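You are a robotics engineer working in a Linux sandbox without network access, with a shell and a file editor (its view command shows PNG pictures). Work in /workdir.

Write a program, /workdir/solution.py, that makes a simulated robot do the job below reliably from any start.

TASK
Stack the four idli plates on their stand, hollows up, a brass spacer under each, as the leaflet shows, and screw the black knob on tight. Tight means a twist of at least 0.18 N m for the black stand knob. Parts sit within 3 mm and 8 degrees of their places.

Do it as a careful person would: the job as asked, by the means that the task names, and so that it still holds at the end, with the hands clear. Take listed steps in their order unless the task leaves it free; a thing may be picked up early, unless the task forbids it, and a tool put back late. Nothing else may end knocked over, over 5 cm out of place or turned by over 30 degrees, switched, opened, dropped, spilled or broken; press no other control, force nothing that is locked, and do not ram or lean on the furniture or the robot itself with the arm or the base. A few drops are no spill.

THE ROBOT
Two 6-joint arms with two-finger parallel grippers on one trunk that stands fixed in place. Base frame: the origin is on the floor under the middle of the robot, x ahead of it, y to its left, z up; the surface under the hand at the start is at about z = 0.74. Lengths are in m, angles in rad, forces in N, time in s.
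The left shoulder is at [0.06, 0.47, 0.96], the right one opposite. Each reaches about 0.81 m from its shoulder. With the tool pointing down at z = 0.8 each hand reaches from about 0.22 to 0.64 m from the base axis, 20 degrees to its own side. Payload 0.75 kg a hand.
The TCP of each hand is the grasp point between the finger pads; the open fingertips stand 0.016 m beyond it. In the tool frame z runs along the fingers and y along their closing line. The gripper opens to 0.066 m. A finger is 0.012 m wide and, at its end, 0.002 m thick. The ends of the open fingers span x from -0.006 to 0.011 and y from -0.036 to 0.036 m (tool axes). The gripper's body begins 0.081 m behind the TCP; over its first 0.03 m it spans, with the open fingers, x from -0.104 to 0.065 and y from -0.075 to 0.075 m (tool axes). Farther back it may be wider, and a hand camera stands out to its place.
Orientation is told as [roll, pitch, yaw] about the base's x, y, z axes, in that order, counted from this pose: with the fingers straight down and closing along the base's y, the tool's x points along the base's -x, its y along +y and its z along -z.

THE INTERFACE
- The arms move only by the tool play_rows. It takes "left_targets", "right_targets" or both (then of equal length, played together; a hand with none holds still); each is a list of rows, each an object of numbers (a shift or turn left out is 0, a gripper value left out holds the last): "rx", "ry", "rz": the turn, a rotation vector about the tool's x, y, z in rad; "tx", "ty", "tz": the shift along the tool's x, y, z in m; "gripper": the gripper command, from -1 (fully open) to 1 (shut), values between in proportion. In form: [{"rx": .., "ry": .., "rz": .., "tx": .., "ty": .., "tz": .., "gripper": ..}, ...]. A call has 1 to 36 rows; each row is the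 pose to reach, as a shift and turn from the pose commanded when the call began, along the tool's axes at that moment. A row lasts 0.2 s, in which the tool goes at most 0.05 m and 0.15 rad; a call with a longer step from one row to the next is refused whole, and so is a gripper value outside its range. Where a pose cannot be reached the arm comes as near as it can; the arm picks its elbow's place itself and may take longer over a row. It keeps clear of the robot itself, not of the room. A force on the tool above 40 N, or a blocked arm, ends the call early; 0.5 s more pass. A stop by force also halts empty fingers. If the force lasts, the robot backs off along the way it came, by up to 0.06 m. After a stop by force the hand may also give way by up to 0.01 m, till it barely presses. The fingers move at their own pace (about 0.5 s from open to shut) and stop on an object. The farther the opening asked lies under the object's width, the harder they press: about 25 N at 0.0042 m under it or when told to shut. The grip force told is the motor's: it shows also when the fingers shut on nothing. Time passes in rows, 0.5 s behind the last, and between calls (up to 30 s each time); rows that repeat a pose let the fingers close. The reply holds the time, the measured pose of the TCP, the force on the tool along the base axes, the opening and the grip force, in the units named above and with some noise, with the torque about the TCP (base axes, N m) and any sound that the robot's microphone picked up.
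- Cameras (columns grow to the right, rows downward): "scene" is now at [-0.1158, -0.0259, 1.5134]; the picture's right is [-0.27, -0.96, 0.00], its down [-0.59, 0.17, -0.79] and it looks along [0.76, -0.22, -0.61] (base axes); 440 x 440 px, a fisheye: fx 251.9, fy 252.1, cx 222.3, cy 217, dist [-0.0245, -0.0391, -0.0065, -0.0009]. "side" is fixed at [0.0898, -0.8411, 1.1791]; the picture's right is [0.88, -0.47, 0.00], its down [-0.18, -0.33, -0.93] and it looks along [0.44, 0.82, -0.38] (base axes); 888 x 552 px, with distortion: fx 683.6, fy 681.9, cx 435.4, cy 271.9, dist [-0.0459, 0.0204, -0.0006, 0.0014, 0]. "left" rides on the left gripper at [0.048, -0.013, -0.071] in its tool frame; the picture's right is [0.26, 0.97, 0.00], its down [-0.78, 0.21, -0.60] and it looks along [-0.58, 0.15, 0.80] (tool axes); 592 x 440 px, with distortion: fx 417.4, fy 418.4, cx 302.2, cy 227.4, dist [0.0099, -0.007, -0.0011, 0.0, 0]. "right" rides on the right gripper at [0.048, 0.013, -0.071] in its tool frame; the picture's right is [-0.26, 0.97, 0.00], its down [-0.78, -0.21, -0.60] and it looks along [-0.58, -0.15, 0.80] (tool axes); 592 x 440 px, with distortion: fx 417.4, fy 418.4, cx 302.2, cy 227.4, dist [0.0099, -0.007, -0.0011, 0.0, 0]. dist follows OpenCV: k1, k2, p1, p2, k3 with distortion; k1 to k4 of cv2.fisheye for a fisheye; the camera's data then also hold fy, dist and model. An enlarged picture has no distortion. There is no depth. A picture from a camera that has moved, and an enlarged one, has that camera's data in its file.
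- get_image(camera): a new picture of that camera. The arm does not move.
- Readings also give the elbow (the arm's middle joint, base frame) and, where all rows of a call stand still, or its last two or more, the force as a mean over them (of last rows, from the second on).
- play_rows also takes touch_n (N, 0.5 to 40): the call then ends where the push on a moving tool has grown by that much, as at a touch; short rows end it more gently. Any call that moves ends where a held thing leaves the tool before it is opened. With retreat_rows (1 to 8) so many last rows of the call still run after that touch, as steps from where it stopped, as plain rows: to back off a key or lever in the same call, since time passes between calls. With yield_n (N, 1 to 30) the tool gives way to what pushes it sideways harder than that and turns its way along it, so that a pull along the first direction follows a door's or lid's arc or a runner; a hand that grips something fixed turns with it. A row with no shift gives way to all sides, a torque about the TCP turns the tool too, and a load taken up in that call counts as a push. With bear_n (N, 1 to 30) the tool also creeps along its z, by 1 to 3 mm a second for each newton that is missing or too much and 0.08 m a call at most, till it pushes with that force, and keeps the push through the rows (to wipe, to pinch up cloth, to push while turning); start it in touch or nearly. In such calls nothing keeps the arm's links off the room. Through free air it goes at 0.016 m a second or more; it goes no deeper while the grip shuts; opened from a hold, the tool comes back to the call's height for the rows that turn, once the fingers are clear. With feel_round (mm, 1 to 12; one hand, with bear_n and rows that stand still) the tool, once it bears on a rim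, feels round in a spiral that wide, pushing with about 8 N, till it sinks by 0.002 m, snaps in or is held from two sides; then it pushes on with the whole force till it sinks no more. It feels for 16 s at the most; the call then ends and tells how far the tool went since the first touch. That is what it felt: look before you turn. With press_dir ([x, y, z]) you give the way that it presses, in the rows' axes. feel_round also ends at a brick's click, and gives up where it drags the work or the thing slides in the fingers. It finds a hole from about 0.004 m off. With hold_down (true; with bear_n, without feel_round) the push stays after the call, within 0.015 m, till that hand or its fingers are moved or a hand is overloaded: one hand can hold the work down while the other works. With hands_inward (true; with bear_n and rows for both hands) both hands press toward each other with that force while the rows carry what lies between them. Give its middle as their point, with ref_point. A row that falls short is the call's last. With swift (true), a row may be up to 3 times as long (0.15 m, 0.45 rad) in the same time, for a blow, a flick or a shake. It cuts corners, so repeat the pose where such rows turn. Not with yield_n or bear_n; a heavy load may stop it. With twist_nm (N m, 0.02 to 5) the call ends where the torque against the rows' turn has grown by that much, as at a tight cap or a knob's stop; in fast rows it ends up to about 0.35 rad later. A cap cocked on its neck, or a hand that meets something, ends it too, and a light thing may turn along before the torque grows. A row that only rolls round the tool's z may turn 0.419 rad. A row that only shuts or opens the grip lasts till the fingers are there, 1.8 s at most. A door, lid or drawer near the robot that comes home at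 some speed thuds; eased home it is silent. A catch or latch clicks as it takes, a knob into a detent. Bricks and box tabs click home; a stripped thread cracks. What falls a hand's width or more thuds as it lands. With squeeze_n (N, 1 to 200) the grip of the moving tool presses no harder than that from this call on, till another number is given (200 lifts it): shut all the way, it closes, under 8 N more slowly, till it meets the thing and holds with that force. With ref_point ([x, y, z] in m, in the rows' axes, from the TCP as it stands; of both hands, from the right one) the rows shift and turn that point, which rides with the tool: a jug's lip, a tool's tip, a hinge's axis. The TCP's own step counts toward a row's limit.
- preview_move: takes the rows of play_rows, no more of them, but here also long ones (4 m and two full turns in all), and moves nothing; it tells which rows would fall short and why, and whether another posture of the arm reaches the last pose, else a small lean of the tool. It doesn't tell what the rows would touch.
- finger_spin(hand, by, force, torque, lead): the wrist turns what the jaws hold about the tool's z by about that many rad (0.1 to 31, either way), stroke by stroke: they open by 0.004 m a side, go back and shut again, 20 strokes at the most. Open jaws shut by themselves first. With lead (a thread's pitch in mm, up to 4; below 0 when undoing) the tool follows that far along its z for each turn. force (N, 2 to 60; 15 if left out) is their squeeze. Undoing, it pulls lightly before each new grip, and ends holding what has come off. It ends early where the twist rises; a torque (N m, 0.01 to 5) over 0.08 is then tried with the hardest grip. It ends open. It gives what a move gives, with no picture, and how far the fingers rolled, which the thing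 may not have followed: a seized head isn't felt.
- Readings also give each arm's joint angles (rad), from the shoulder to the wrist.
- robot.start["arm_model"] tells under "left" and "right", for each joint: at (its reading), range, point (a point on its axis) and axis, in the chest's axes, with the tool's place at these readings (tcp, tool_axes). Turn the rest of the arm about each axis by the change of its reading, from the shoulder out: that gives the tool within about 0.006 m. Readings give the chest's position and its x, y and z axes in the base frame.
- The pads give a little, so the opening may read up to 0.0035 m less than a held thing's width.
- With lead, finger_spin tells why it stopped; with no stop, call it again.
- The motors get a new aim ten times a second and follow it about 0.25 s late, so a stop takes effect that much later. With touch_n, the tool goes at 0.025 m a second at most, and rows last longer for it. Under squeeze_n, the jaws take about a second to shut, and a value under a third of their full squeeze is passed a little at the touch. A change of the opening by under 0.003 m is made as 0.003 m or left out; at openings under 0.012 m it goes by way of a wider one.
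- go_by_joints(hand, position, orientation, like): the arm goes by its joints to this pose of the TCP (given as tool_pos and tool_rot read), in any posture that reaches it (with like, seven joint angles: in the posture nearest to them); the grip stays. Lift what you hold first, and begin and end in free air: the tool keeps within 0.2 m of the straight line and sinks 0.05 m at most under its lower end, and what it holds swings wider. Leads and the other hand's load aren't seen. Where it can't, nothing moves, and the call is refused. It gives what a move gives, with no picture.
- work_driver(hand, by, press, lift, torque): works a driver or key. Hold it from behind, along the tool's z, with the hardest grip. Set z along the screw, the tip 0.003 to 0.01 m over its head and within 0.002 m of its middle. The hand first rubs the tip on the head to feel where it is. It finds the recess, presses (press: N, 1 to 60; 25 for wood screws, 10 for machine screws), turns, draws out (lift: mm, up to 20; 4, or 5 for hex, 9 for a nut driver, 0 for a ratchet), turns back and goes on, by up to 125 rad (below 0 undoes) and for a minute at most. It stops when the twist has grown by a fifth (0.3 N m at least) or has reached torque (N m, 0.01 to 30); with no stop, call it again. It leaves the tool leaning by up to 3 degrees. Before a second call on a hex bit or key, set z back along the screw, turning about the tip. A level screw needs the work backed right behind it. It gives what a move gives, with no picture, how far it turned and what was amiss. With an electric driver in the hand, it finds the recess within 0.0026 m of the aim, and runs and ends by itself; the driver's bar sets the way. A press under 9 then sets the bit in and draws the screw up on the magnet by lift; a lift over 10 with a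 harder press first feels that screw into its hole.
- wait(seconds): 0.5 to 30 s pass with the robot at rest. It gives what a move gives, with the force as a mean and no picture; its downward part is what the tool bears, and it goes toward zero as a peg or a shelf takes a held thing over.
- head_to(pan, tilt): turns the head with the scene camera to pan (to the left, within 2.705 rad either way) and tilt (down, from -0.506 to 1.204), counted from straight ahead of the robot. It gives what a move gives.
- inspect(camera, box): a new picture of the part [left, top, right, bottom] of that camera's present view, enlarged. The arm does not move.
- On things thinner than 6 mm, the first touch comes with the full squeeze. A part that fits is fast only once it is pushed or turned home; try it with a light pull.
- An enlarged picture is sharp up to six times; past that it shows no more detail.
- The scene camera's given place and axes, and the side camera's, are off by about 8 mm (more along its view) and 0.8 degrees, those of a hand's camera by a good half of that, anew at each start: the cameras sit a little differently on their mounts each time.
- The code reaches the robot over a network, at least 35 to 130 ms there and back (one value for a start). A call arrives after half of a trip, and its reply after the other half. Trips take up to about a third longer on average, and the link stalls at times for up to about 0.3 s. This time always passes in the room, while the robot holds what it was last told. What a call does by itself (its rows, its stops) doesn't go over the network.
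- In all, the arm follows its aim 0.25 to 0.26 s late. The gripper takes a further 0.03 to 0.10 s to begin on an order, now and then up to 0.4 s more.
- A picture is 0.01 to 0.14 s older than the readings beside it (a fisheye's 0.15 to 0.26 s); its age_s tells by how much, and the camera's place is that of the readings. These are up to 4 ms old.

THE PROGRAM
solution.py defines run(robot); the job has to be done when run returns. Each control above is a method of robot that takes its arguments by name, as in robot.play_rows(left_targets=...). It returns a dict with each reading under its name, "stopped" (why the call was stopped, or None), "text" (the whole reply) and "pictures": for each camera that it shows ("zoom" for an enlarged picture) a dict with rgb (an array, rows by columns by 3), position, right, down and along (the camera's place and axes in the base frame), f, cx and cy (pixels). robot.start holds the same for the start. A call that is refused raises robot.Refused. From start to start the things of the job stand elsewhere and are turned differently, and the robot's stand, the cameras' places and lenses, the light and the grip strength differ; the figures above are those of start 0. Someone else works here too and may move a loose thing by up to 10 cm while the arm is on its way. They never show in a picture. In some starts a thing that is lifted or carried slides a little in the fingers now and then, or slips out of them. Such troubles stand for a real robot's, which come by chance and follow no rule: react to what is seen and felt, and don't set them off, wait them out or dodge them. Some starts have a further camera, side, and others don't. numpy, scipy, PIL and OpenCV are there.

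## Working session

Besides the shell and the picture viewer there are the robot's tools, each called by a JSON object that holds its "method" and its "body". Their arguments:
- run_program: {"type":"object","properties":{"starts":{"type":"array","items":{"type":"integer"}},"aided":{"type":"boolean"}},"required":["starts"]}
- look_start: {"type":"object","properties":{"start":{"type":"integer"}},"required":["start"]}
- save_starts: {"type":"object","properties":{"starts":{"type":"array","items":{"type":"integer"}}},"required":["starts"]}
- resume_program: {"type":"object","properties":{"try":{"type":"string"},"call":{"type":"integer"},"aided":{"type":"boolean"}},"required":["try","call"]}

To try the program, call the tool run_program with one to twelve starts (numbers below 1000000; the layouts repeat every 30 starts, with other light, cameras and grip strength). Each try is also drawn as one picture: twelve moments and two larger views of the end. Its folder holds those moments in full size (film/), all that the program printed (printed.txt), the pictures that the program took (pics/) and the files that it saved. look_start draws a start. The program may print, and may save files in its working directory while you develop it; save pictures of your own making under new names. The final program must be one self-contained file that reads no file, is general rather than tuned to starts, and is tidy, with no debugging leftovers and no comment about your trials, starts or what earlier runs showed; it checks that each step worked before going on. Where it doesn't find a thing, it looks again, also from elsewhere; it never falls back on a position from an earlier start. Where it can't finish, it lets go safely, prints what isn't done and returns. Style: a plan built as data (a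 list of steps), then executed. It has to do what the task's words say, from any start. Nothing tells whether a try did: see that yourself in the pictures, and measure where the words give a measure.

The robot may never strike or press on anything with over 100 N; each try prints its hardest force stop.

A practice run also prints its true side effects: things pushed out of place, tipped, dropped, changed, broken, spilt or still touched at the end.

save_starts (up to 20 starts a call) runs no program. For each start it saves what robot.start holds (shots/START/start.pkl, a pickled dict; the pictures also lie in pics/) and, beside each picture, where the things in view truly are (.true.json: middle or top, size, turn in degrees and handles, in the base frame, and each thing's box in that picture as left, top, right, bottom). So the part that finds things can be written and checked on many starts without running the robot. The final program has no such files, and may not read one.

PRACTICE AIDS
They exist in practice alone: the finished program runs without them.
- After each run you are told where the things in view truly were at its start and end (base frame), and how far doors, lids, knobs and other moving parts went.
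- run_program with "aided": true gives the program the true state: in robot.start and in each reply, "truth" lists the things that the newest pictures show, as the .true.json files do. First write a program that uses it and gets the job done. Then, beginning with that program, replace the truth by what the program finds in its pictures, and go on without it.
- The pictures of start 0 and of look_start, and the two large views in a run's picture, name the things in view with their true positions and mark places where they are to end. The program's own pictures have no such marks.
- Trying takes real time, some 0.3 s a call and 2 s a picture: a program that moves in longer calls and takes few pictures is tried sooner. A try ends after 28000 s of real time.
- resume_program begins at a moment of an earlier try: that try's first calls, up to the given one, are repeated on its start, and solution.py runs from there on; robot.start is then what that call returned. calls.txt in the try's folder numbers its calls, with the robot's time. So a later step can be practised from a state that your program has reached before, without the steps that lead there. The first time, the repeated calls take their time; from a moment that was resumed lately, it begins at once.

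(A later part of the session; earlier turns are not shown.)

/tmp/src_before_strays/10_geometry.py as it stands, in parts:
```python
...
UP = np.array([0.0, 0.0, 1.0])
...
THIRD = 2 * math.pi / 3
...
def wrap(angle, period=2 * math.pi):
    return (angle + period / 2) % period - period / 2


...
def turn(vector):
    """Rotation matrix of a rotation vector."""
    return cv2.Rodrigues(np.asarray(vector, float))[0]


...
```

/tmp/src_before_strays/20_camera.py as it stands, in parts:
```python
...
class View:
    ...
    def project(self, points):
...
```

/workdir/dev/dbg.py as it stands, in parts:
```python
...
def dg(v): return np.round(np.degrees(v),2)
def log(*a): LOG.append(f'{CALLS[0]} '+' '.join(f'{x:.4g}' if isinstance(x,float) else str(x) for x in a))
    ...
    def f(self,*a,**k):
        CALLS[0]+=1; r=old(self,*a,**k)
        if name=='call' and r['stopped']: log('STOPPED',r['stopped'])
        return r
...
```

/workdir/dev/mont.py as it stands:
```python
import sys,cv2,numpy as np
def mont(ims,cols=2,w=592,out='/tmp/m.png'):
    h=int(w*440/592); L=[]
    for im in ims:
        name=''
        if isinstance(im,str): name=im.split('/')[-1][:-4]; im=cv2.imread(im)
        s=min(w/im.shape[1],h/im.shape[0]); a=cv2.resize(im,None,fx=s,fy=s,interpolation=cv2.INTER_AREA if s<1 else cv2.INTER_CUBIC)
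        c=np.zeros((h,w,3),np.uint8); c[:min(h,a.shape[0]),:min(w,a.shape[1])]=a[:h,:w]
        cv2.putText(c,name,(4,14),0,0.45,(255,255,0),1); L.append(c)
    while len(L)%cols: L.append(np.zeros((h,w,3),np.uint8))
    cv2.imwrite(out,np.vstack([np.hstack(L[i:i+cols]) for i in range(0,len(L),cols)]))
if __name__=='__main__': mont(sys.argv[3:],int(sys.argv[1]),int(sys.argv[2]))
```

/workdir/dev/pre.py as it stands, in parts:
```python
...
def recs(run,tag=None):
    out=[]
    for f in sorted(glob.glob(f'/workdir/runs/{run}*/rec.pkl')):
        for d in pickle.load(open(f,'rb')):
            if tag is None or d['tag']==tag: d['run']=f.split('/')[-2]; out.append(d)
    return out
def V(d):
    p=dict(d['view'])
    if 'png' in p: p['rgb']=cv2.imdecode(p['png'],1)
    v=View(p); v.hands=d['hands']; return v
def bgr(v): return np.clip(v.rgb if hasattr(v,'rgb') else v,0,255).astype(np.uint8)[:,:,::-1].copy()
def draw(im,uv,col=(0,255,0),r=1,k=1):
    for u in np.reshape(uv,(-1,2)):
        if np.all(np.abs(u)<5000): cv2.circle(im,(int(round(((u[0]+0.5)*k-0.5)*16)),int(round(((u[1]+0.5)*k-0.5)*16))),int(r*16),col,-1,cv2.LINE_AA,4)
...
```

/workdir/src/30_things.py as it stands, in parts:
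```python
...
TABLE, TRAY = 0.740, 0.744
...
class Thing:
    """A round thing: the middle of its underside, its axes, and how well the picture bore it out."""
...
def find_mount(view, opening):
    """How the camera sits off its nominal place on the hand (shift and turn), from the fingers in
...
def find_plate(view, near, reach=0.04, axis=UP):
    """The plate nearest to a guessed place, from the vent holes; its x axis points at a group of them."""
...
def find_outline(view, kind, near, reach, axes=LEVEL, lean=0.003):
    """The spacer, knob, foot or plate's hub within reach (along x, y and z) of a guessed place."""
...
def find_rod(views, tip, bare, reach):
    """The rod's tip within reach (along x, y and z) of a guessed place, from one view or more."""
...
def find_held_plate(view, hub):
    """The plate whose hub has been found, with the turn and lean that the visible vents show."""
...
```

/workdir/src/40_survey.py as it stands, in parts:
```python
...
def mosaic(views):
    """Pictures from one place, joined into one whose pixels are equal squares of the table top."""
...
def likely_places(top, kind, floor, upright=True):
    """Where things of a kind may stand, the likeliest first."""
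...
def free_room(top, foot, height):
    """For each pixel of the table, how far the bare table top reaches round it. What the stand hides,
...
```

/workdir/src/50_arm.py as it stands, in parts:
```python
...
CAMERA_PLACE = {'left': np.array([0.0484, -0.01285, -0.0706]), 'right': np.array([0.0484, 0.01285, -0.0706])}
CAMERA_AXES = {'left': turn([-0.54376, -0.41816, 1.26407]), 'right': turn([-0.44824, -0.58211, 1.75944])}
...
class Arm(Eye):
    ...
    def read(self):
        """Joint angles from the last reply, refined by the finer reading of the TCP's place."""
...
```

```bash
cd /workdir; grep -v "  press\|  lower" runs/051_start73/log.txt | awk '$1>=379 && $1<=462' | sed 's/array//g' | cut -c1-230; for s in 46 63 90; do echo "## $s"; grep "foot\| rod " runs/051_start$s/log.txt | grep -v ==== | head -14 | cut -c1-200; done
```

```text
379 top spacer [ 1.3 -2.  -0.8] 0.8043
379 ===== put plate 3 on the rod 394.3
383 rod [378.9 -42.9] [-0.7 -1.3  0. ] 1.1584294
385 look plate [0.5 0.2 1.1] [0.1  0.01] 11
385 grip 3.642 24.99 -50
387 close [-0.6 -0.8 -0.6] 0.9722 0.12
399 settle [-0.6  0.2 -0.7]
400 width 0.0183
402 held [ 0.1 -0.2  0.2] [-0.28 -0.25 -0.  ] 0.9688 0.0183
403   vents [ 0.1 -0.2  0.2] [-0.2  -0.2  -0.24] 4
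405 still 0.5728 0.5728 [0. 0.]
406 held [1.5 0.  3.5] [-0.03 -0.01 -0.  ] 0.9032 0.0181
407   vents [1.6 0.  3.4] [0.15 0.05 0.01] 4
410 STOPPED stopped in row 1 (left hand): the held thing left the tool; the commanded pose is now the measured one
410 TROUBLE put plate 3 on the rod stopped in row 1 (left hand): the held thing left the tool; the commanded pose is now the measured one 
429 survey [410.4 -44.9 740. ] [('spacer', ([345.8, 197. ]), 0.96), ('plate', ([505.5, 240. ]), 12), ('knob', ([ 490.4, -488.3]), 1.0)]
429 place [410.4 -44.9 740. ] [370.  -46.2 740. ] 0.3237 0.05452 0.6022 0.5251
431 top plate [-31.3   2.9  35.2] [0.07 0.42] -58.9 8
433 top plate [-30.7   3.6  35.8] [0.11 0.38] -58.84 9
435 top plate [-31.2   3.8  35.3] [0.01 0.28] -58.89 12
435 TROUBLE put plate 3 on the rod the stand is not as it was 
454 survey [410.4 -44.9 740. ] [('spacer', ([345.8, 197. ]), 0.95), ('plate', ([505.5, 240. ]), 12), ('knob', ([ 490.4, -488.3]), 1.0)]
454 place [410.4 -44.9 740. ] [370.  -46.2 740. ] 0.3236 0.05446 0.6022 0.5251
456 top plate [-31.    2.5  35.6] [0.03 0.43] -59 9
458 top plate [-30.3   3.9  36.1] [0.06 0.3 ] -58.89 10
460 top plate [-30.8   3.6  35.2] [-0.02  0.33] -58.9 12
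460 TROUBLE put plate 3 on the rod the stand is not as it was 
## 46
54 foot [-0.4  0.3  1.6] 0.9151
58 rod [497.2  40.1] [ 5.2 -0.8 -2.2] 0.3787731
78 foot [ 0.9 -1.2  0.2] 0.5943
82 rod [433.2  88.4] [-1.2  0.3  0.4] 0.86615413
89 rod width 0.0055 30
96 foot [0.3 3.1 1. ] 0.8585
99 foot [-1.3 -0.2  1.8] 0.934
103 rod [352.  -33.7] [ 0.5 -0.7  1.3] 1.2146053
134 foot [-0.8 -0.   1.6] 0.9434
139 rod [351.9 -33.5] [0.6 0.1 1.2] 1.2204052
185 rod [351.9 -33.8] [ 0.1 -0.6  2.1] 1.0917385
227 rod [351.1 -34.1] [ 0.  -0.1  1.6] 1.1546609
276 rod [351.1 -34.5] [-0.5  0.6 -0.1] 1.1631637
320 rod [352.4 -36.2] [-0.1 -0.1  1. ] 1.0753956
## 63
54 foot [ 1.9 -1.4  0.4] 0.6792
58 rod [430.9  91.2] [ 3.3  7.  -0.9] 0.3238335
78 foot [-1.6  1.7  2.4] 0.8962
82 rod [458.4 170.9] [ 0.5 -1.3 -0.4] 1.1562917
89 rod width 0.0053 30
96 foot [ 3.8 -4.5 -1. ] 0.6321
99 foot [-3.4  3.5  1.8] 0.8868
103 rod [302.6  -4.7] [0.  0.3 0. ] 0.97600317
150 foot [-0.4 -1.1  1.5] 0.8019
155 rod [302.7  -5.6] [0.5 0.3 0.3] 0.98852557
204 rod [303.5  -4.3] [0.2 0.3 1.2] 1.0407201
255 rod [303.9  -4. ] [ 0.6 -0.1  0.5] 0.9721611
305 rod [303.   -3.4] [-1.1 -0.5 -0.2] 1.2087188
349 rod [302.5  -3.6] [-1.5 -0.7 -1.8] 0.99065477
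## 90
54 foot [ 4.5 -0.9  1.3] 0.9151
58 rod [466.1   6.8] [-5.   2.6 -3.2] 0.2885924
78 foot [-0.9 -0.4  1.1] 0.9434
82 rod [539.3 -12.8] [-0.2  1.2  1. ] 0.40417838
102 foot [-0.9 -0.3  1.3] 0.934
106 rod [539.3 -12.5] [-0.2  1.5 -0.2] 0.46941602
126 foot [-1.1 -0.3  1. ] 0.9245
130 rod [539.7 -12.5] [ 0.4  1.4 -0.7] 0.5978591
138 rod width 0.0054 30
145 foot [-0.5 -0.8  1.6] 0.8868
149 rod [384.6 -50.4] [ 0.   1.3 -0.8] 0.84133315
181 foot [-0.  -1.3  1.1] 0.8868
186 rod [384.6 -49.9] [ 0.1  1.8 -0.2] 0.8455429
235 rod [384.3 -50.3] [-0.7  0.   0.4] 0.8211133
```

```bash
dmesg 2>/dev/null | tail -30 | cut -c1-220; cat /sys/fs/cgroup/memory.events 2>/dev/null; nproc; free -m; cd /workdir; for s in 60 63 68 46 73 76 77 78 79 90 91 92; do echo $s $(stat -c %y runs/051_start$s/state_*_1.pkl runs/051_start$s/log.txt | cut -c12-19); done
```

```text
2
               total        used        free      shared  buff/cache   available
Mem:            3984         388        2697          13        1144        3596
Swap:              0           0           0
60 00:06:35 00:29:58
63 00:06:39 00:31:19
68 00:05:21 00:15:14
46 00:05:19 00:29:30
73 00:06:03 00:24:31
76 00:05:58 00:36:51
77 00:06:37 00:29:50
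78 00:06:40 00:30:54
79 00:05:18 00:32:05
90 00:05:58 00:32:59
91 00:06:03 00:29:39
92 00:05:15 00:28:38
```

```bash
cd /workdir; cat > /tmp/m.py <<'EOF'
import resource,tracemalloc
exec(open('/workdir/dev/pre.py').read())
print('base rss',resource.getrusage(0).ru_maxrss//1024)
R=recs('051_start92')
print('recs rss',resource.getrusage(0).ru_maxrss//1024, len(R))
def T(name,f):
    tracemalloc.start(); t=time.process_time(); r=f(); t=time.process_time()-t; c,p=tracemalloc.get_traced_memory(); tracemalloc.stop(); print(f'{name:20s} keep {c>>20} peak {p>>20} MB {t:.2f}s'); return r
from collections import Counter
print(Counter(d['tag'] for d in R))
hv=[V(d) for d in R if d['side']=='head' and d['tag'] in('table','<listcomp>')][:4]
print([(v.w,v.h) for v in hv])
top=T('mosaic',lambda:mosaic(hv))
for k in ('plate','spacer','knob'): T('likely '+k,lambda:likely_places(top,k,TRAY))
T('free_room',lambda:free_room(top,np.array([0.36,0.03,0.74]),0.016))
ds=[d for d in R if d['tag']=='find_tip'][:2]; vs=[V(d) for d in ds]
T('rod',lambda:find_rod(vs,ds[0]['loc']['guess'],0.025,[0.007,0.007,0.002]))
d=[d for d in R if d['tag']=='calibrate'][0]; v=V(d); v.pos,v.R,v.hands=CAMERA_PLACE[d['side']],CAMERA_AXES[d['side']],[]
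T('mount',lambda:find_mount(v,0.066))
d=[d for d in R if d['tag']=='see_held'][0]; v=V(d)
T('held',lambda:find_outline(v,d['loc']['kind'],d['loc']['base'],[0.008]*3,d['loc']['axes'],0.1))
print('rss',resource.getrusage(0).ru_maxrss//1024)
EOF
python3 /tmp/m.py; ls -la runs/051_start92/rec.pkl runs/051_start92/state_0549*
```

```text
base rss 84
recs rss 126 154
Counter({'see_held': 25, 'see_stack': 23, 'find': 20, 'find_tip': 20, 'look_closely': 18, 'calibrate': 12, 'look_at': 9, 'stand_is_still_there': 9, 'table': 8, 'put_on': 8, 'aim': 2})
[(440, 440), (440, 440), (440, 440), (440, 440)]
mosaic               keep 32 peak 107 MB 0.39s
likely plate         keep 0 peak 33 MB 0.23s
likely spacer        keep 14 peak 61 MB 0.19s
likely knob          keep 14 peak 63 MB 0.19s
free_room            keep 2 peak 36 MB 0.07s
rod                  keep 0 peak 42 MB 0.34s
mount                keep 0 peak 19 MB 0.14s
held                 keep 0 peak 31 MB 0.16s
rss 270
-rw-r--r-- 1 agent agent 45075558 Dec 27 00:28 runs/051_start92/rec.pkl
-rw-r--r-- 1 agent agent  4728306 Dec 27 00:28 runs/051_start92/state_0549_18.pkl
```

```bash
cd /workdir; grep -v "  press\|  lower" runs/051_start76/log.txt | awk '$1>=140 && $1<=670' | sed 's/array//g' | grep -v "still\|settle\|hover\|through" | cut -c1-200
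```

```text
146 width 0.0192
148 held [ 0.1  0.1 -0.1] [-0.32 -0.02  0.  ] 0.9375 0.0192
149   vents [ 0.1  0.1 -0.2] [-0.26  0.03 -0.31] 4
152 held [ 0.2  0.  -0.1] [-0.01  0.05  0.  ] 0.9062 0.0192
153   vents [ 0.2  0.  -0.1] [-0.02  0.1  -0.01] 4
182 top plate [0.1 0.2 0.2] [ 0.12 -0.08] 45.05 11
182 ===== stagger plate 1 170.9
182 stagger 0
182 ===== put spacer 2 on the rod 170.9
186 rod [379.7 -55.6] [-0.2 -0.2  1. ] 0.83478427
188 look spacer [ 0.4 -0.4 -0. ] [-0.03 -0.01] 0.9674
188 grip 3.436 25.03 -50
190 close [ 0.3 -0.   0.5] 0.9891 0.13
198 width 0.0166
200 held [ 0.3  0.1 -0.3] [ 0.04  0.08 -0.  ] 1 0.0166
203 held [ 0.1 -0.   0.1] [-0.02 -0.08 -0.  ] 1 0.0166
228 top plate [1.2 1.3 0.5] [ 0.1  -0.15] 0.02 11
229 top spacer [ 0.3  0.4 -0.5] 0.8478
229 ===== put plate 2 on the rod 220.8
233 rod [380.5 -54.8] [-0.5 -0.5  0.6] 0.83478516
235 look plate [-0.5  0.1  0.4] [-0.02  0.09] 12
235 grip 3.497 25.06 -50
237 close [ 0.2 -0.2 -0.1] 0.9444 0.11
244 width 0.019
246 held [-0.1  0.1  0. ] [-0.06 -0.48  0.  ] 0.9841 0.019
247   vents [-0.1  0.1  0. ] [ 0.03 -0.47  0.21] 4
250 held [ 0.3  0.1 -0.2] [-0.09  0.07  0.  ] 0.9841 0.0187
251   vents [ 0.3  0.1 -0.2] [-0.1   0.08  0.19] 4
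282 top plate [1.1 1.2 0.4] [ 0.09 -0.17] -57.97 12
282 ===== stagger plate 2 276.2
282 stagger 2.03
282 ===== put spacer 3 on the rod 276.2
285 top plate [ 0.5 -0.7 -0.2] [-0.1  -0.07] 2.54 12
289 rod [381.3 -55.5] [-0.7 -1.1  0.1] 1.073987
291 look spacer [ 1.  -1.2 -0.8] [-0.08  0.06] 0.9457
291 grip 3.436 25.05 -50
293 close [-1.   0.   0.8] 0.9565 0.08
303 width 0.0168
305 held [-0.1 -0.1 -0.1] [ 0.29  0.45 -0.  ] 0.9571 0.0168
308 held [0.1 0.1 0. ] [ 0.26 -0.09 -0.  ] 0.9143 0.0168
323 held [ 0.   0.  -0.1] [ 0.08 -0.13  0.  ] 0.9571 0.0168
337 top plate [ 0.6  1.3 -0.6] [-0.02 -0.06] 2.02 12
338 top spacer [ 0.8 -2.6 -1.7] 0.8261
338 ===== put plate 3 on the rod 333.4
342 rod [381. -55.] [-0.9 -0.9  0.6] 1.09631
344 look plate [ 0.  -0.1  0. ] [ 0.02 -0.03] 12
344 grip 3.812 25.02 90
346 close [-0.1  0.6  0. ] 0.9583 0.05
357 width 0.0182
359 held [ 0.2 -0.  -0.2] [ 0.09  0.06 -0.  ] 0.9455 0.018
360   vents [ 0.2 -0.  -0.2] [ 0.09  0.06 -0.  ] 0.9455
361 STOPPED stopped in row 32 (left hand): the held thing left the tool; the commanded pose is now the measured one
361 TROUBLE put plate 3 on the rod stopped in row 32 (left hand): the held thing left the tool; the commanded pose is now the measured one 
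379 survey [380.5 -53.3 740. ] [('spacer', ([343.8, 215.2]), 0.95), ('plate', ([499.8, 270.8]), 12), ('knob', ([ 475.9, -419.6]), 0.98)]
379 place [380.5 -53.3 740. ] [357.5 -62.5 740. ] 0.02764 0.008003 0.6101 0.5047
381 top plate [  0.   -3.4 -37.6] [0.15 3.79] 4.52 12
383 top plate [ -0.1  -1.5 -37.2] [0.2  3.69] 4.58 12
385 top plate [ -0.2  -2.2 -37.6] [0.31 3.67] 4.49 12
389 strays plate [(([360.5, -48.8, 755.5]), 0.23), (([367.3,  95.1, 755.5]), 0.22), (([ 701.9, -137.7,  755.5]), 0.23), (([ 618.5, -615.4,  755.5]), 0.22)]
392 top plate [ 0.5 -1.6  0.7] [-0.02  3.71] 5.17 12
393 top spacer [ 0.4  1.3 -0.2] 0.4239
395 top plate [ 0.8 -2.5  0.4] [-0.05  3.77] 5.14 12
396 top spacer [ 1.2  0.9 -0.9] 0.4565
400 rod [381.6 -55.9] [ 0.3  0.  -2.1] 0.91044545
402 look plate [0.1 0.4 0.3] [ 0.04 -0.08] 12
402 grip 3.282 24.97 30
404 close [-0.3 -0.6  0.2] 0.9444 0.09
414 width 0.0192
416 held [-0.2 -0.1  0.1] [-0.06 -0.11  0.  ] 0.9677 0.0192
417   vents [-0.2 -0.1  0.1] [-0.06 -0.11  0.  ] 0.9677
420 held [ 0.4 -0.   0.4] [0.13 0.11 0.  ] 0.9516 0.0192
421   vents [ 0.4 -0.   0.4] [0.13 0.11 0.  ] 0.9516
453 top plate [ 1.1 -2.2  1.9] [-1.2   3.46] 57.69 12
453 ===== stagger plate 3 466.7
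453 stagger -2.31
453 ===== put spacer 4 on the rod 466.7
457 rod [381.2 -56. ] [-1.5  2.  -3. ] 1.0166049
459 look spacer [ 0.7 -1.1  0.3] [-0.06  0.05] 0.9891
459 grip 3.349 25.06 -40
461 close [-0.9  0.3 -0.3] 0.9239 0.01
466 width 0.0166
468 held [-0.7 -0.   0.2] [ 0.28 -0.11 -0.  ] 0.9846 0.0161
471 held [0.  0.1 0. ] [ 0.08 -0.15  0.  ] 0.9825 0.0158
496 top plate [ 1.  -1.4  1.2] [-1.03  3.36] -1.47 12
497 top spacer [-0.7  2.2  0.8] 0.5109
497 ===== put plate 4 on the rod 521.4
502 strays plate [(([506.9, 284.5, 755.5]), 0.08), (([372.3, -49.8, 755.5]), 0.23), (([362.8,  95.8, 755.5]), 0.22), (([ 692.9, -152.2,  755.5]), 0.26), (([ 615.3, -612.7,  755.5]), 0.24)]
514 rod [381.6 -56.1] [-0.6  1.3 -2.5] 1.0007201
516 look plate [-8.9 12.8 16.5] [-4.96  8.11] 6
516 grip 6.086 32.23 39.6
518 close [-4.9  3.9 -1. ] 0.2778 9.5
518 TROUBLE put plate 4 on the rod the plate is not before the fingers 
536 survey [380.5 -53.8 740. ] [('knob', ([ 475.8, -419.6]), 0.97)]
541 strays plate [(([372.5, -50.1, 755.5]), 0.22), (([363.3,  95.3, 755.5]), 0.23), (([ 615.8, -611.2,  755.5]), 0.23), (([ 694.6, -152.2,  755.5]), 0.26), (([693.1, -67.8, 755.5]), 0.35)]
549 top plate [ 1.1 -1.8 -0.1] [-0.93  3.15] -2.29 12
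550 top spacer [-0.5  2.  -0.3] 0.5217
554 rod [381.4 -56.7] [-0.2 -1.1 -2.7] 0.9141636
556 look plate [-8.4 10.1 16.6] [-5.08  9.93] 7
556 grip 6.745 31.85 49.53
558 close [-3.   0.5  0.8] 0.1806 11.26
558 TROUBLE put plate 4 on the rod the plate is not before the fingers 
576 survey [380.5 -53.8 740. ] [('knob', ([ 475.8, -419.6]), 0.97)]
581 strays plate [(([372.8, -50.3, 755.5]), 0.22), (([362. ,  95.3, 755.5]), 0.23), (([ 616. , -611.9,  755.5]), 0.24), (([ 692.9, -152.2,  755.5]), 0.27), (([694.4, -67.6, 755.5]), 0.34)]
588 top plate [ 1.9 -1.3 -0.2] [-0.89  3.11] -2.17 12
589 top spacer [-0.4  2.3  0.4] 0.5543
593 rod [381.7 -56.6] [-0.7 -1.5 -1.7] 0.9318241
595 look plate [-6.4 11.1 17.2] [-5.47 10.44] 7
595 grip 6.617 32.38 49.47
597 close [-1.4  1.  -2.5] 0.3056 11.85
597 TROUBLE put plate 4 on the rod the plate is not before the fingers 
615 survey [380.5 -53.8 740. ] [('knob', ([ 475.9, -419.7]), 0.97)]
620 strays plate [(([353. , -48.1, 755.5]), 0.22), (([364.3,  98.1, 755.5]), 0.23), (([ 616.5, -612.7,  755.5]), 0.24), (([ 692.9, -152.2,  755.5]), 0.27), (([694.1, -69.6, 755.5]), 0.34)]
628 top plate [ 1.4 -1.1 -0.4] [-1.01  2.96] -2.36 12
629 top spacer [-0.6  1.9  0.6] 0.5217
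633 rod [381.2 -55.9] [-0.7 -1.1 -0.9] 0.8634111
637 look plate [-8.8  9.9 26.3] [-4.63 28.13] 12
637 grip 4.31 4.87 150.2
639 close [-0.4  1.4  0.5] 0.9861 29.8
645 width 0.0182
647 held [-0.2  0.1  0.3] [-0.    0.43  0.  ] 0.9074 0.018
648   vents [-0.2 -0.1  0.3] [0.1  0.17 0.58] 4
651 held [ 0.2  0.  -0.2] [ 0.18 -0.09  0.  ] 0.9643 0.018
652   vents [ 0.2 -0.  -0.2] [0.14 0.07 0.22] 4
664 top plate [ 1.  -0.7  0.9] [-0.19  0.15] 59.61 12
664 ===== stagger plate 4 694.8
664 stagger -0.39
664 ===== set the knob on the rod 694.8
667 top plate [-1.2  1.   0.1] [0.17 0.01] -0.95 12
```

```bash
cd /workdir; grep -v "  press\|  lower" runs/051_start79/log.txt | awk '$1>=50 && $1<=150' | sed 's/array//g' | cut -c1-220; grep -v "  press\|  lower" runs/051_start91/log.txt | awk '$1>=235 && $1<=270' | sed 's/array//g' | cut -c1-220
```

```text
52 survey [547.4  14.  740. ] [('spacer', ([327. , 211.3]), 0.93), ('spacer', ([386.9, 210.8]), 0.95), ('spacer', ([ 337.5, -156.4]), 0.98), ('spacer', ([ 382.3, -157.2]), 0.99), ('plate', ([540.7, 275.5]), 12), ('plate'
52 ===== bring the stand within reach 26.3
52 place [547.4  14.  740. ] [336.3 -23.7 740. ] 1.907 0.1019 0.566 0.5247
54 foot [-2.1  1.8  0.8] 0.8113
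58 rod [546.3  13.8] [ 1.  -2.   0.7] 1.109382
65 rod width 0.0055 30
66 lifted [-2.6  2.5 18. ] [2.9, -1.7, -8.7]
67 STOPPED stopped in row 4 (left hand): the force on the tool passed its limit at 40 N (the readings are from after the stop); the commanded pose is now the measured one
67 TROUBLE bring the stand within reach stopped in row 4 (left hand): the force on the tool passed its limit at 40 N (the readings are from after the stop); the commanded pose is now the measured one 
86 survey [530.2  14.2 740. ] [('spacer', ([327. , 211.3]), 0.92), ('spacer', ([386.9, 210.8]), 0.95), ('spacer', ([ 337.5, -156.4]), 0.98), ('spacer', ([ 382.4, -157.2]), 0.99), ('plate', ([540.7, 275.5]), 12), ('plate'
86 place [530.2  14.2 740. ] [336.3 -23.7 740. ] 1.724 0.09679 0.566 0.5247
88 foot [-0.7  0.9  1.5] 0.8679
92 rod [529.5  13.8] [ 0.  -1.3 -0.4] 0.95531
96 rod width 0.0055 30
97 lifted [-0.5  2.  18. ] [0.7, -0.2, -7.3]
98 carried [-188.3  -37.9    6.3] [-0.32 -1.41  0.86] [5.5, -8.2, -0.2]
103 foot [ 6.7 -4.   1.9] 0.8302
103 set down [10.  -5.4  0. ]
103 place [346.3 -29.2 740. ] [346.3 -29.2 740. ] 0.004678 0.004678 0.5757 0.5255
103 ===== put spacer 1 on the rod 84.4
106 foot [-0.1 -1.1  2.9] 0.8113
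110 rod [346.5 -29.8] [ 0.2  0.5 -0.8] 1.0968293
112 look spacer [0.2 1.  0.4] [-0.02 -0.06] 0.9783
112 grip 3.349 25.03 -40
114 close [ 0.3 -0.1  0.3] 0.9891 0.17
120 settle [-0.3  0.3  0.4]
121 width 0
121 TROUBLE put spacer 1 on the rod the fingers did not close on the spacer 
141 survey [346.9 -30.1 740. ] [('spacer', ([327. , 211.3]), 0.9), ('spacer', ([386.9, 210.8]), 0.95), ('spacer', ([ 308.3, -148.6]), 0.97), ('spacer', ([ 382.3, -157.2]), 0.99), ('plate', ([540.7, 275.5]), 12), ('plate'
141 place [346.9 -30.1 740. ] [346.9 -30.1 740. ] 0.0004165 0.0004165 0.5768 0.525
143 foot [-0.6  0.3  2.7] 0.8113
147 rod [346.6 -29.8] [ 0.2  0.  -0.4] 1.0897263
149 look spacer [0.6 1.4 0.4] [-0.03 -0.05] 0.9891
149 grip 3.349 25.04 -40
235 top plate [-0.6  0.9  3.3] [0.02 0.38] 0.16 12
239 rod [330.8 -25.9] [ 0.7  0.  -0.3] 1.2858311
241 look spacer [-0.4 -0.   1.1] [-0.    0.08] 0.9674
241 grip 3.436 25.08 -50
243 close [-5.4 -1.7 -0. ] 0.1522 0.04
243 TROUBLE put spacer 3 on the rod the spacer is not before the fingers 
259 survey [331. -27. 740.] [('spacer', ([274.9, 236.9]), 0.96), ('spacer', ([359.4, 225.4]), 0.93), ('plate', ([324.8, 359.7]), 12), ('plate', ([505. , 305.4]), 12), ('knob', ([ 482.2, -476. ]), 0.97)]
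259 place [331. -27. 740.] [331. -27. 740.] 0 0 0.5661 0.5194
261 top plate [-0.9  1.1  3.3] [0.04 0.43] 0.36 12
265 rod [330.5 -25.1] [0.5 0.8 0.1] 1.2102913
267 look spacer [-0.3  0.2  1.2] [-0.01  0.11] 1
267 grip 3.436 25.11 -50
269 close [-0.3 -0.4 -0.1] 0.9674 0.34
```

```bash
cd /workdir; cat > /tmp/a.py <<'EOF'
exec(open('/workdir/dev/pre.py').read())
R=recs('051_start76'); ims=[]
for d in R:
    if d['call'] in (365,366,367,368,369,381,383,385,516,518,637,639) or (505<d['call']<511 and d['side']!='head'):
        v=V(d); im=cv2.resize(bgr(v),(480,360)); cv2.putText(im,f"{d['call']} {d['tag']}",(5,20),0,0.6,(255,255,0),2); ims.append(im)
ims=ims[:12]; ims+=[ims[0]*0]*(-len(ims)%4)
cv2.imwrite('/tmp/a.png',np.vstack([np.hstack(ims[i:i+4]) for i in range(0,len(ims),4)]))
EOF
python3 /tmp/a.py
```

```text
(no output)
```

View /tmp/a.png

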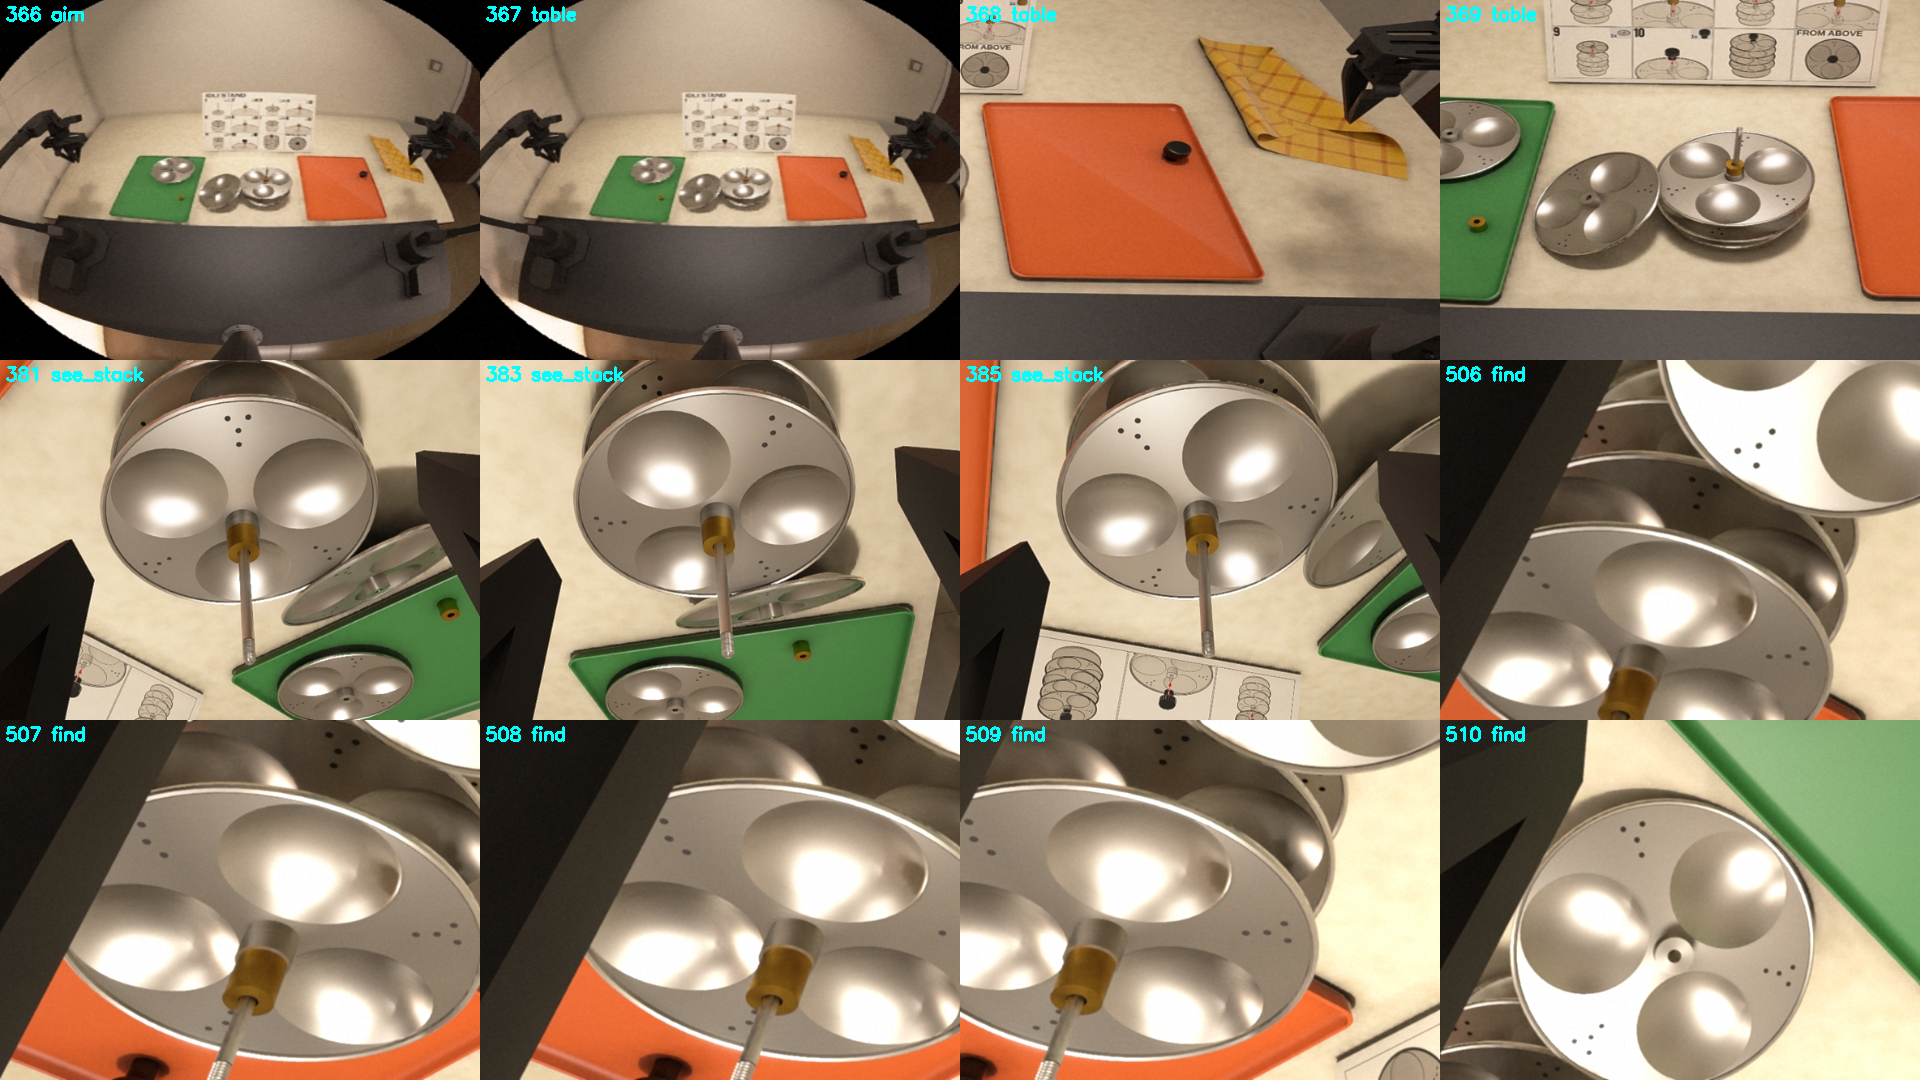

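```bash
cd /workdir; cat > /tmp/a.py <<'EOF'
exec(open('/workdir/dev/pre.py').read())
for run in sorted(glob.glob('/workdir/runs/051_*')):
    run=run.split('/')[-1]; row=[]
    for d in recs(run,'see_stack'):
        low=d['loc']['low']
        if low<0.8 or 'kind' in d['loc'] and d['loc']['base'][2]>low+0.005: continue
        v=V(d); top=find_plate(v,d['loc']['base'],0.03)
        if top is None or abs(top.base[2]-low)>0.007: continue
        b=find_held_plate(v,Thing('plate',top.base-0.038*UP,turn(UP*(top.yaw+THIRD/2))))
        row.append(f"{int(round((low-0.771)/0.038))+1}:"+(f"{dg(wrap(top.yaw-b.yaw-THIRD/2,THIRD)):.1f}({b.quality})" if b else '--'))
    print(run,' '.join(row)); os.system(f"grep VERD runs/{run}/log.txt | grep -o 'stagger [^]]*]' | tr '\\n' ' '; echo")
EOF
python3 -u /tmp/a.py
```

```text
051_start46 2:-- 2:-- 2:-8.1(3) 3:-1.3(3) 3:-1.4(3) 4:-- 4:-- 4:-- 4:-- 4:-0.3(3)
stagger [1, -1, 1] stagger [0, -1, 0] 
051_start60 2:-- 2:-- 2:-- 3:-- 3:1.0(3) 4:-- 4:-- 4:-- 4:-- 4:-0.0(3)
stagger [0, 0, 1] stagger [-1, 0, 0] 
051_start63 2:-0.1(3) 2:-0.7(3) 2:-0.8(3) 3:1.3(3) 3:1.3(3) 4:7.9(3) 4:7.5(3) 4:-0.8(3) 4:-0.8(3) 4:-0.9(3) 4:--
stagger [0, 0, -1] stagger [0, 0, -1] 
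051_start68 

051_start73 2:-- 2:-- 2:--

051_start76 2:-- 2:0.5(3) 2:1.4(3) 2:-- 2:5.2(3) 3:-- 3:-- 3:-- 3:-- 3:-- 4:-- 4:-- 4:-- 4:-- 4:--
stagger [7, -6, 2] stagger [7, -7, 2] 
051_start77 2:-- 2:0.9(3) 2:-- 3:0.3(3) 3:0.3(3) 4:-0.1(3) 4:-- 4:-- 4:-- 4:--
stagger [0, 0, 0] stagger [-1, 0, 0] 
051_start78 2:-- 2:0.0(3) 2:-- 3:-0.4(3) 3:-0.4(3) 4:-- 4:-3.4(3) 4:-3.3(3) 4:-3.3(3) 4:-2.5(3)
stagger [0, 0, -2] stagger [0, -1, -2] 
051_start79 2:-- 2:-0.6(3) 2:-- 3:0.1(3) 3:0.1(3) 4:-0.2(3) 4:-0.2(3) 4:-- 4:-- 4:-1.3(3)
stagger [0, 1, -1] stagger [-1, 1, -1] 
051_start90 2:-- 2:0.4(3) 2:-- 3:0.4(3) 3:0.5(3) 4:-- 4:-0.1(3) 4:-- 4:-- 4:--
stagger [0, 0, -1] stagger [0, 0, -1] 
051_start91 2:-- 2:-- 2:-- 2:-- 3:-2.1(3) 3:-2.1(3) 4:6.9(3) 4:-- 4:-- 4:-- 4:-- 4:0.6(3)
stagger [0, -1, 1] stagger [0, -1, 0] 
051_start92 2:-- 2:-- 2:-- 3:0.6(3) 3:0.6(3) 4:-- 4:0.5(3) 4:-- 4:-- 4:--
stagger [0, 0, 0] stagger [-1, 0, -1] 
```

```bash
cd /workdir; cat > /tmp/a.py <<'EOF'
exec(open('/workdir/dev/pre.py').read())
R=[d for d in recs('051_start90','find_tip')][2:10]; ims=[]
for a,b in zip(R[::2],R[1::2]):
    vs=[V(a),V(b)]; g=a['loc']['guess']; rod=find_rod(vs,g,0.025,[0.007,0.007,0.002])
    for d,v in zip((a,b),vs):
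        one=find_rod([v],rod.base,0.025,[0.002]*3)
        im=bgr(v); draw(im,v.project(rod.base),r=3); draw(im,v.project(one.base),(0,0,255),r=2); im=cv2.resize(im,(480,360)); cv2.putText(im,f"{d['call']} {rod.quality:.2f} one {one.quality:.2f}",(5,20),0,0.6,(255,255,0),2); ims.append(im)
cv2.imwrite('/tmp/a.png',np.vstack([np.hstack(ims[i:i+4]) for i in range(0,len(ims),4)]))
EOF
python3 /tmp/a.py; grep -h " rod \[" runs/04[346]*/log.txt runs/051*/log.txt | awk '{print $NF}' | sort -n | head -40 | tr '\n' ' '; grep -h VERD runs/0{39,43,44,45,46,51}*/log.txt | grep -o "stagger [^]]*]" | tr -d '[],' | awk '{for(i=2;i<=NF;i++) h[$i]++} END{for(k in h) print k,h[k]}' | sort -n | tr '\n' ';'
```

```text
0.2885924 0.3238335 0.33385113 0.36785018 0.3787731 0.40417838 0.46941602 0.5978591 0.62958264 0.6298259 0.6347711 0.64188415 0.64325047 0.6497042 0.66399187 0.66404754 0.66436565 0.66847813 0.6685404 0.7174947 0.7188871 0.7238453 0.73223674 0.7346688 0.7399313 0.7425653 0.7452418 0.74848855 0.74995357 0.7512907 0.75164545 0.7579986 0.75943977 0.7600758 0.7613093 0.761476 0.7648504 0.7652426 0.7687036 0.7688761 -7 1;-6 1;-4 2;-3 10;-2 13;-1 63;0 143;1 39;2 14;3 3;7 2;
```

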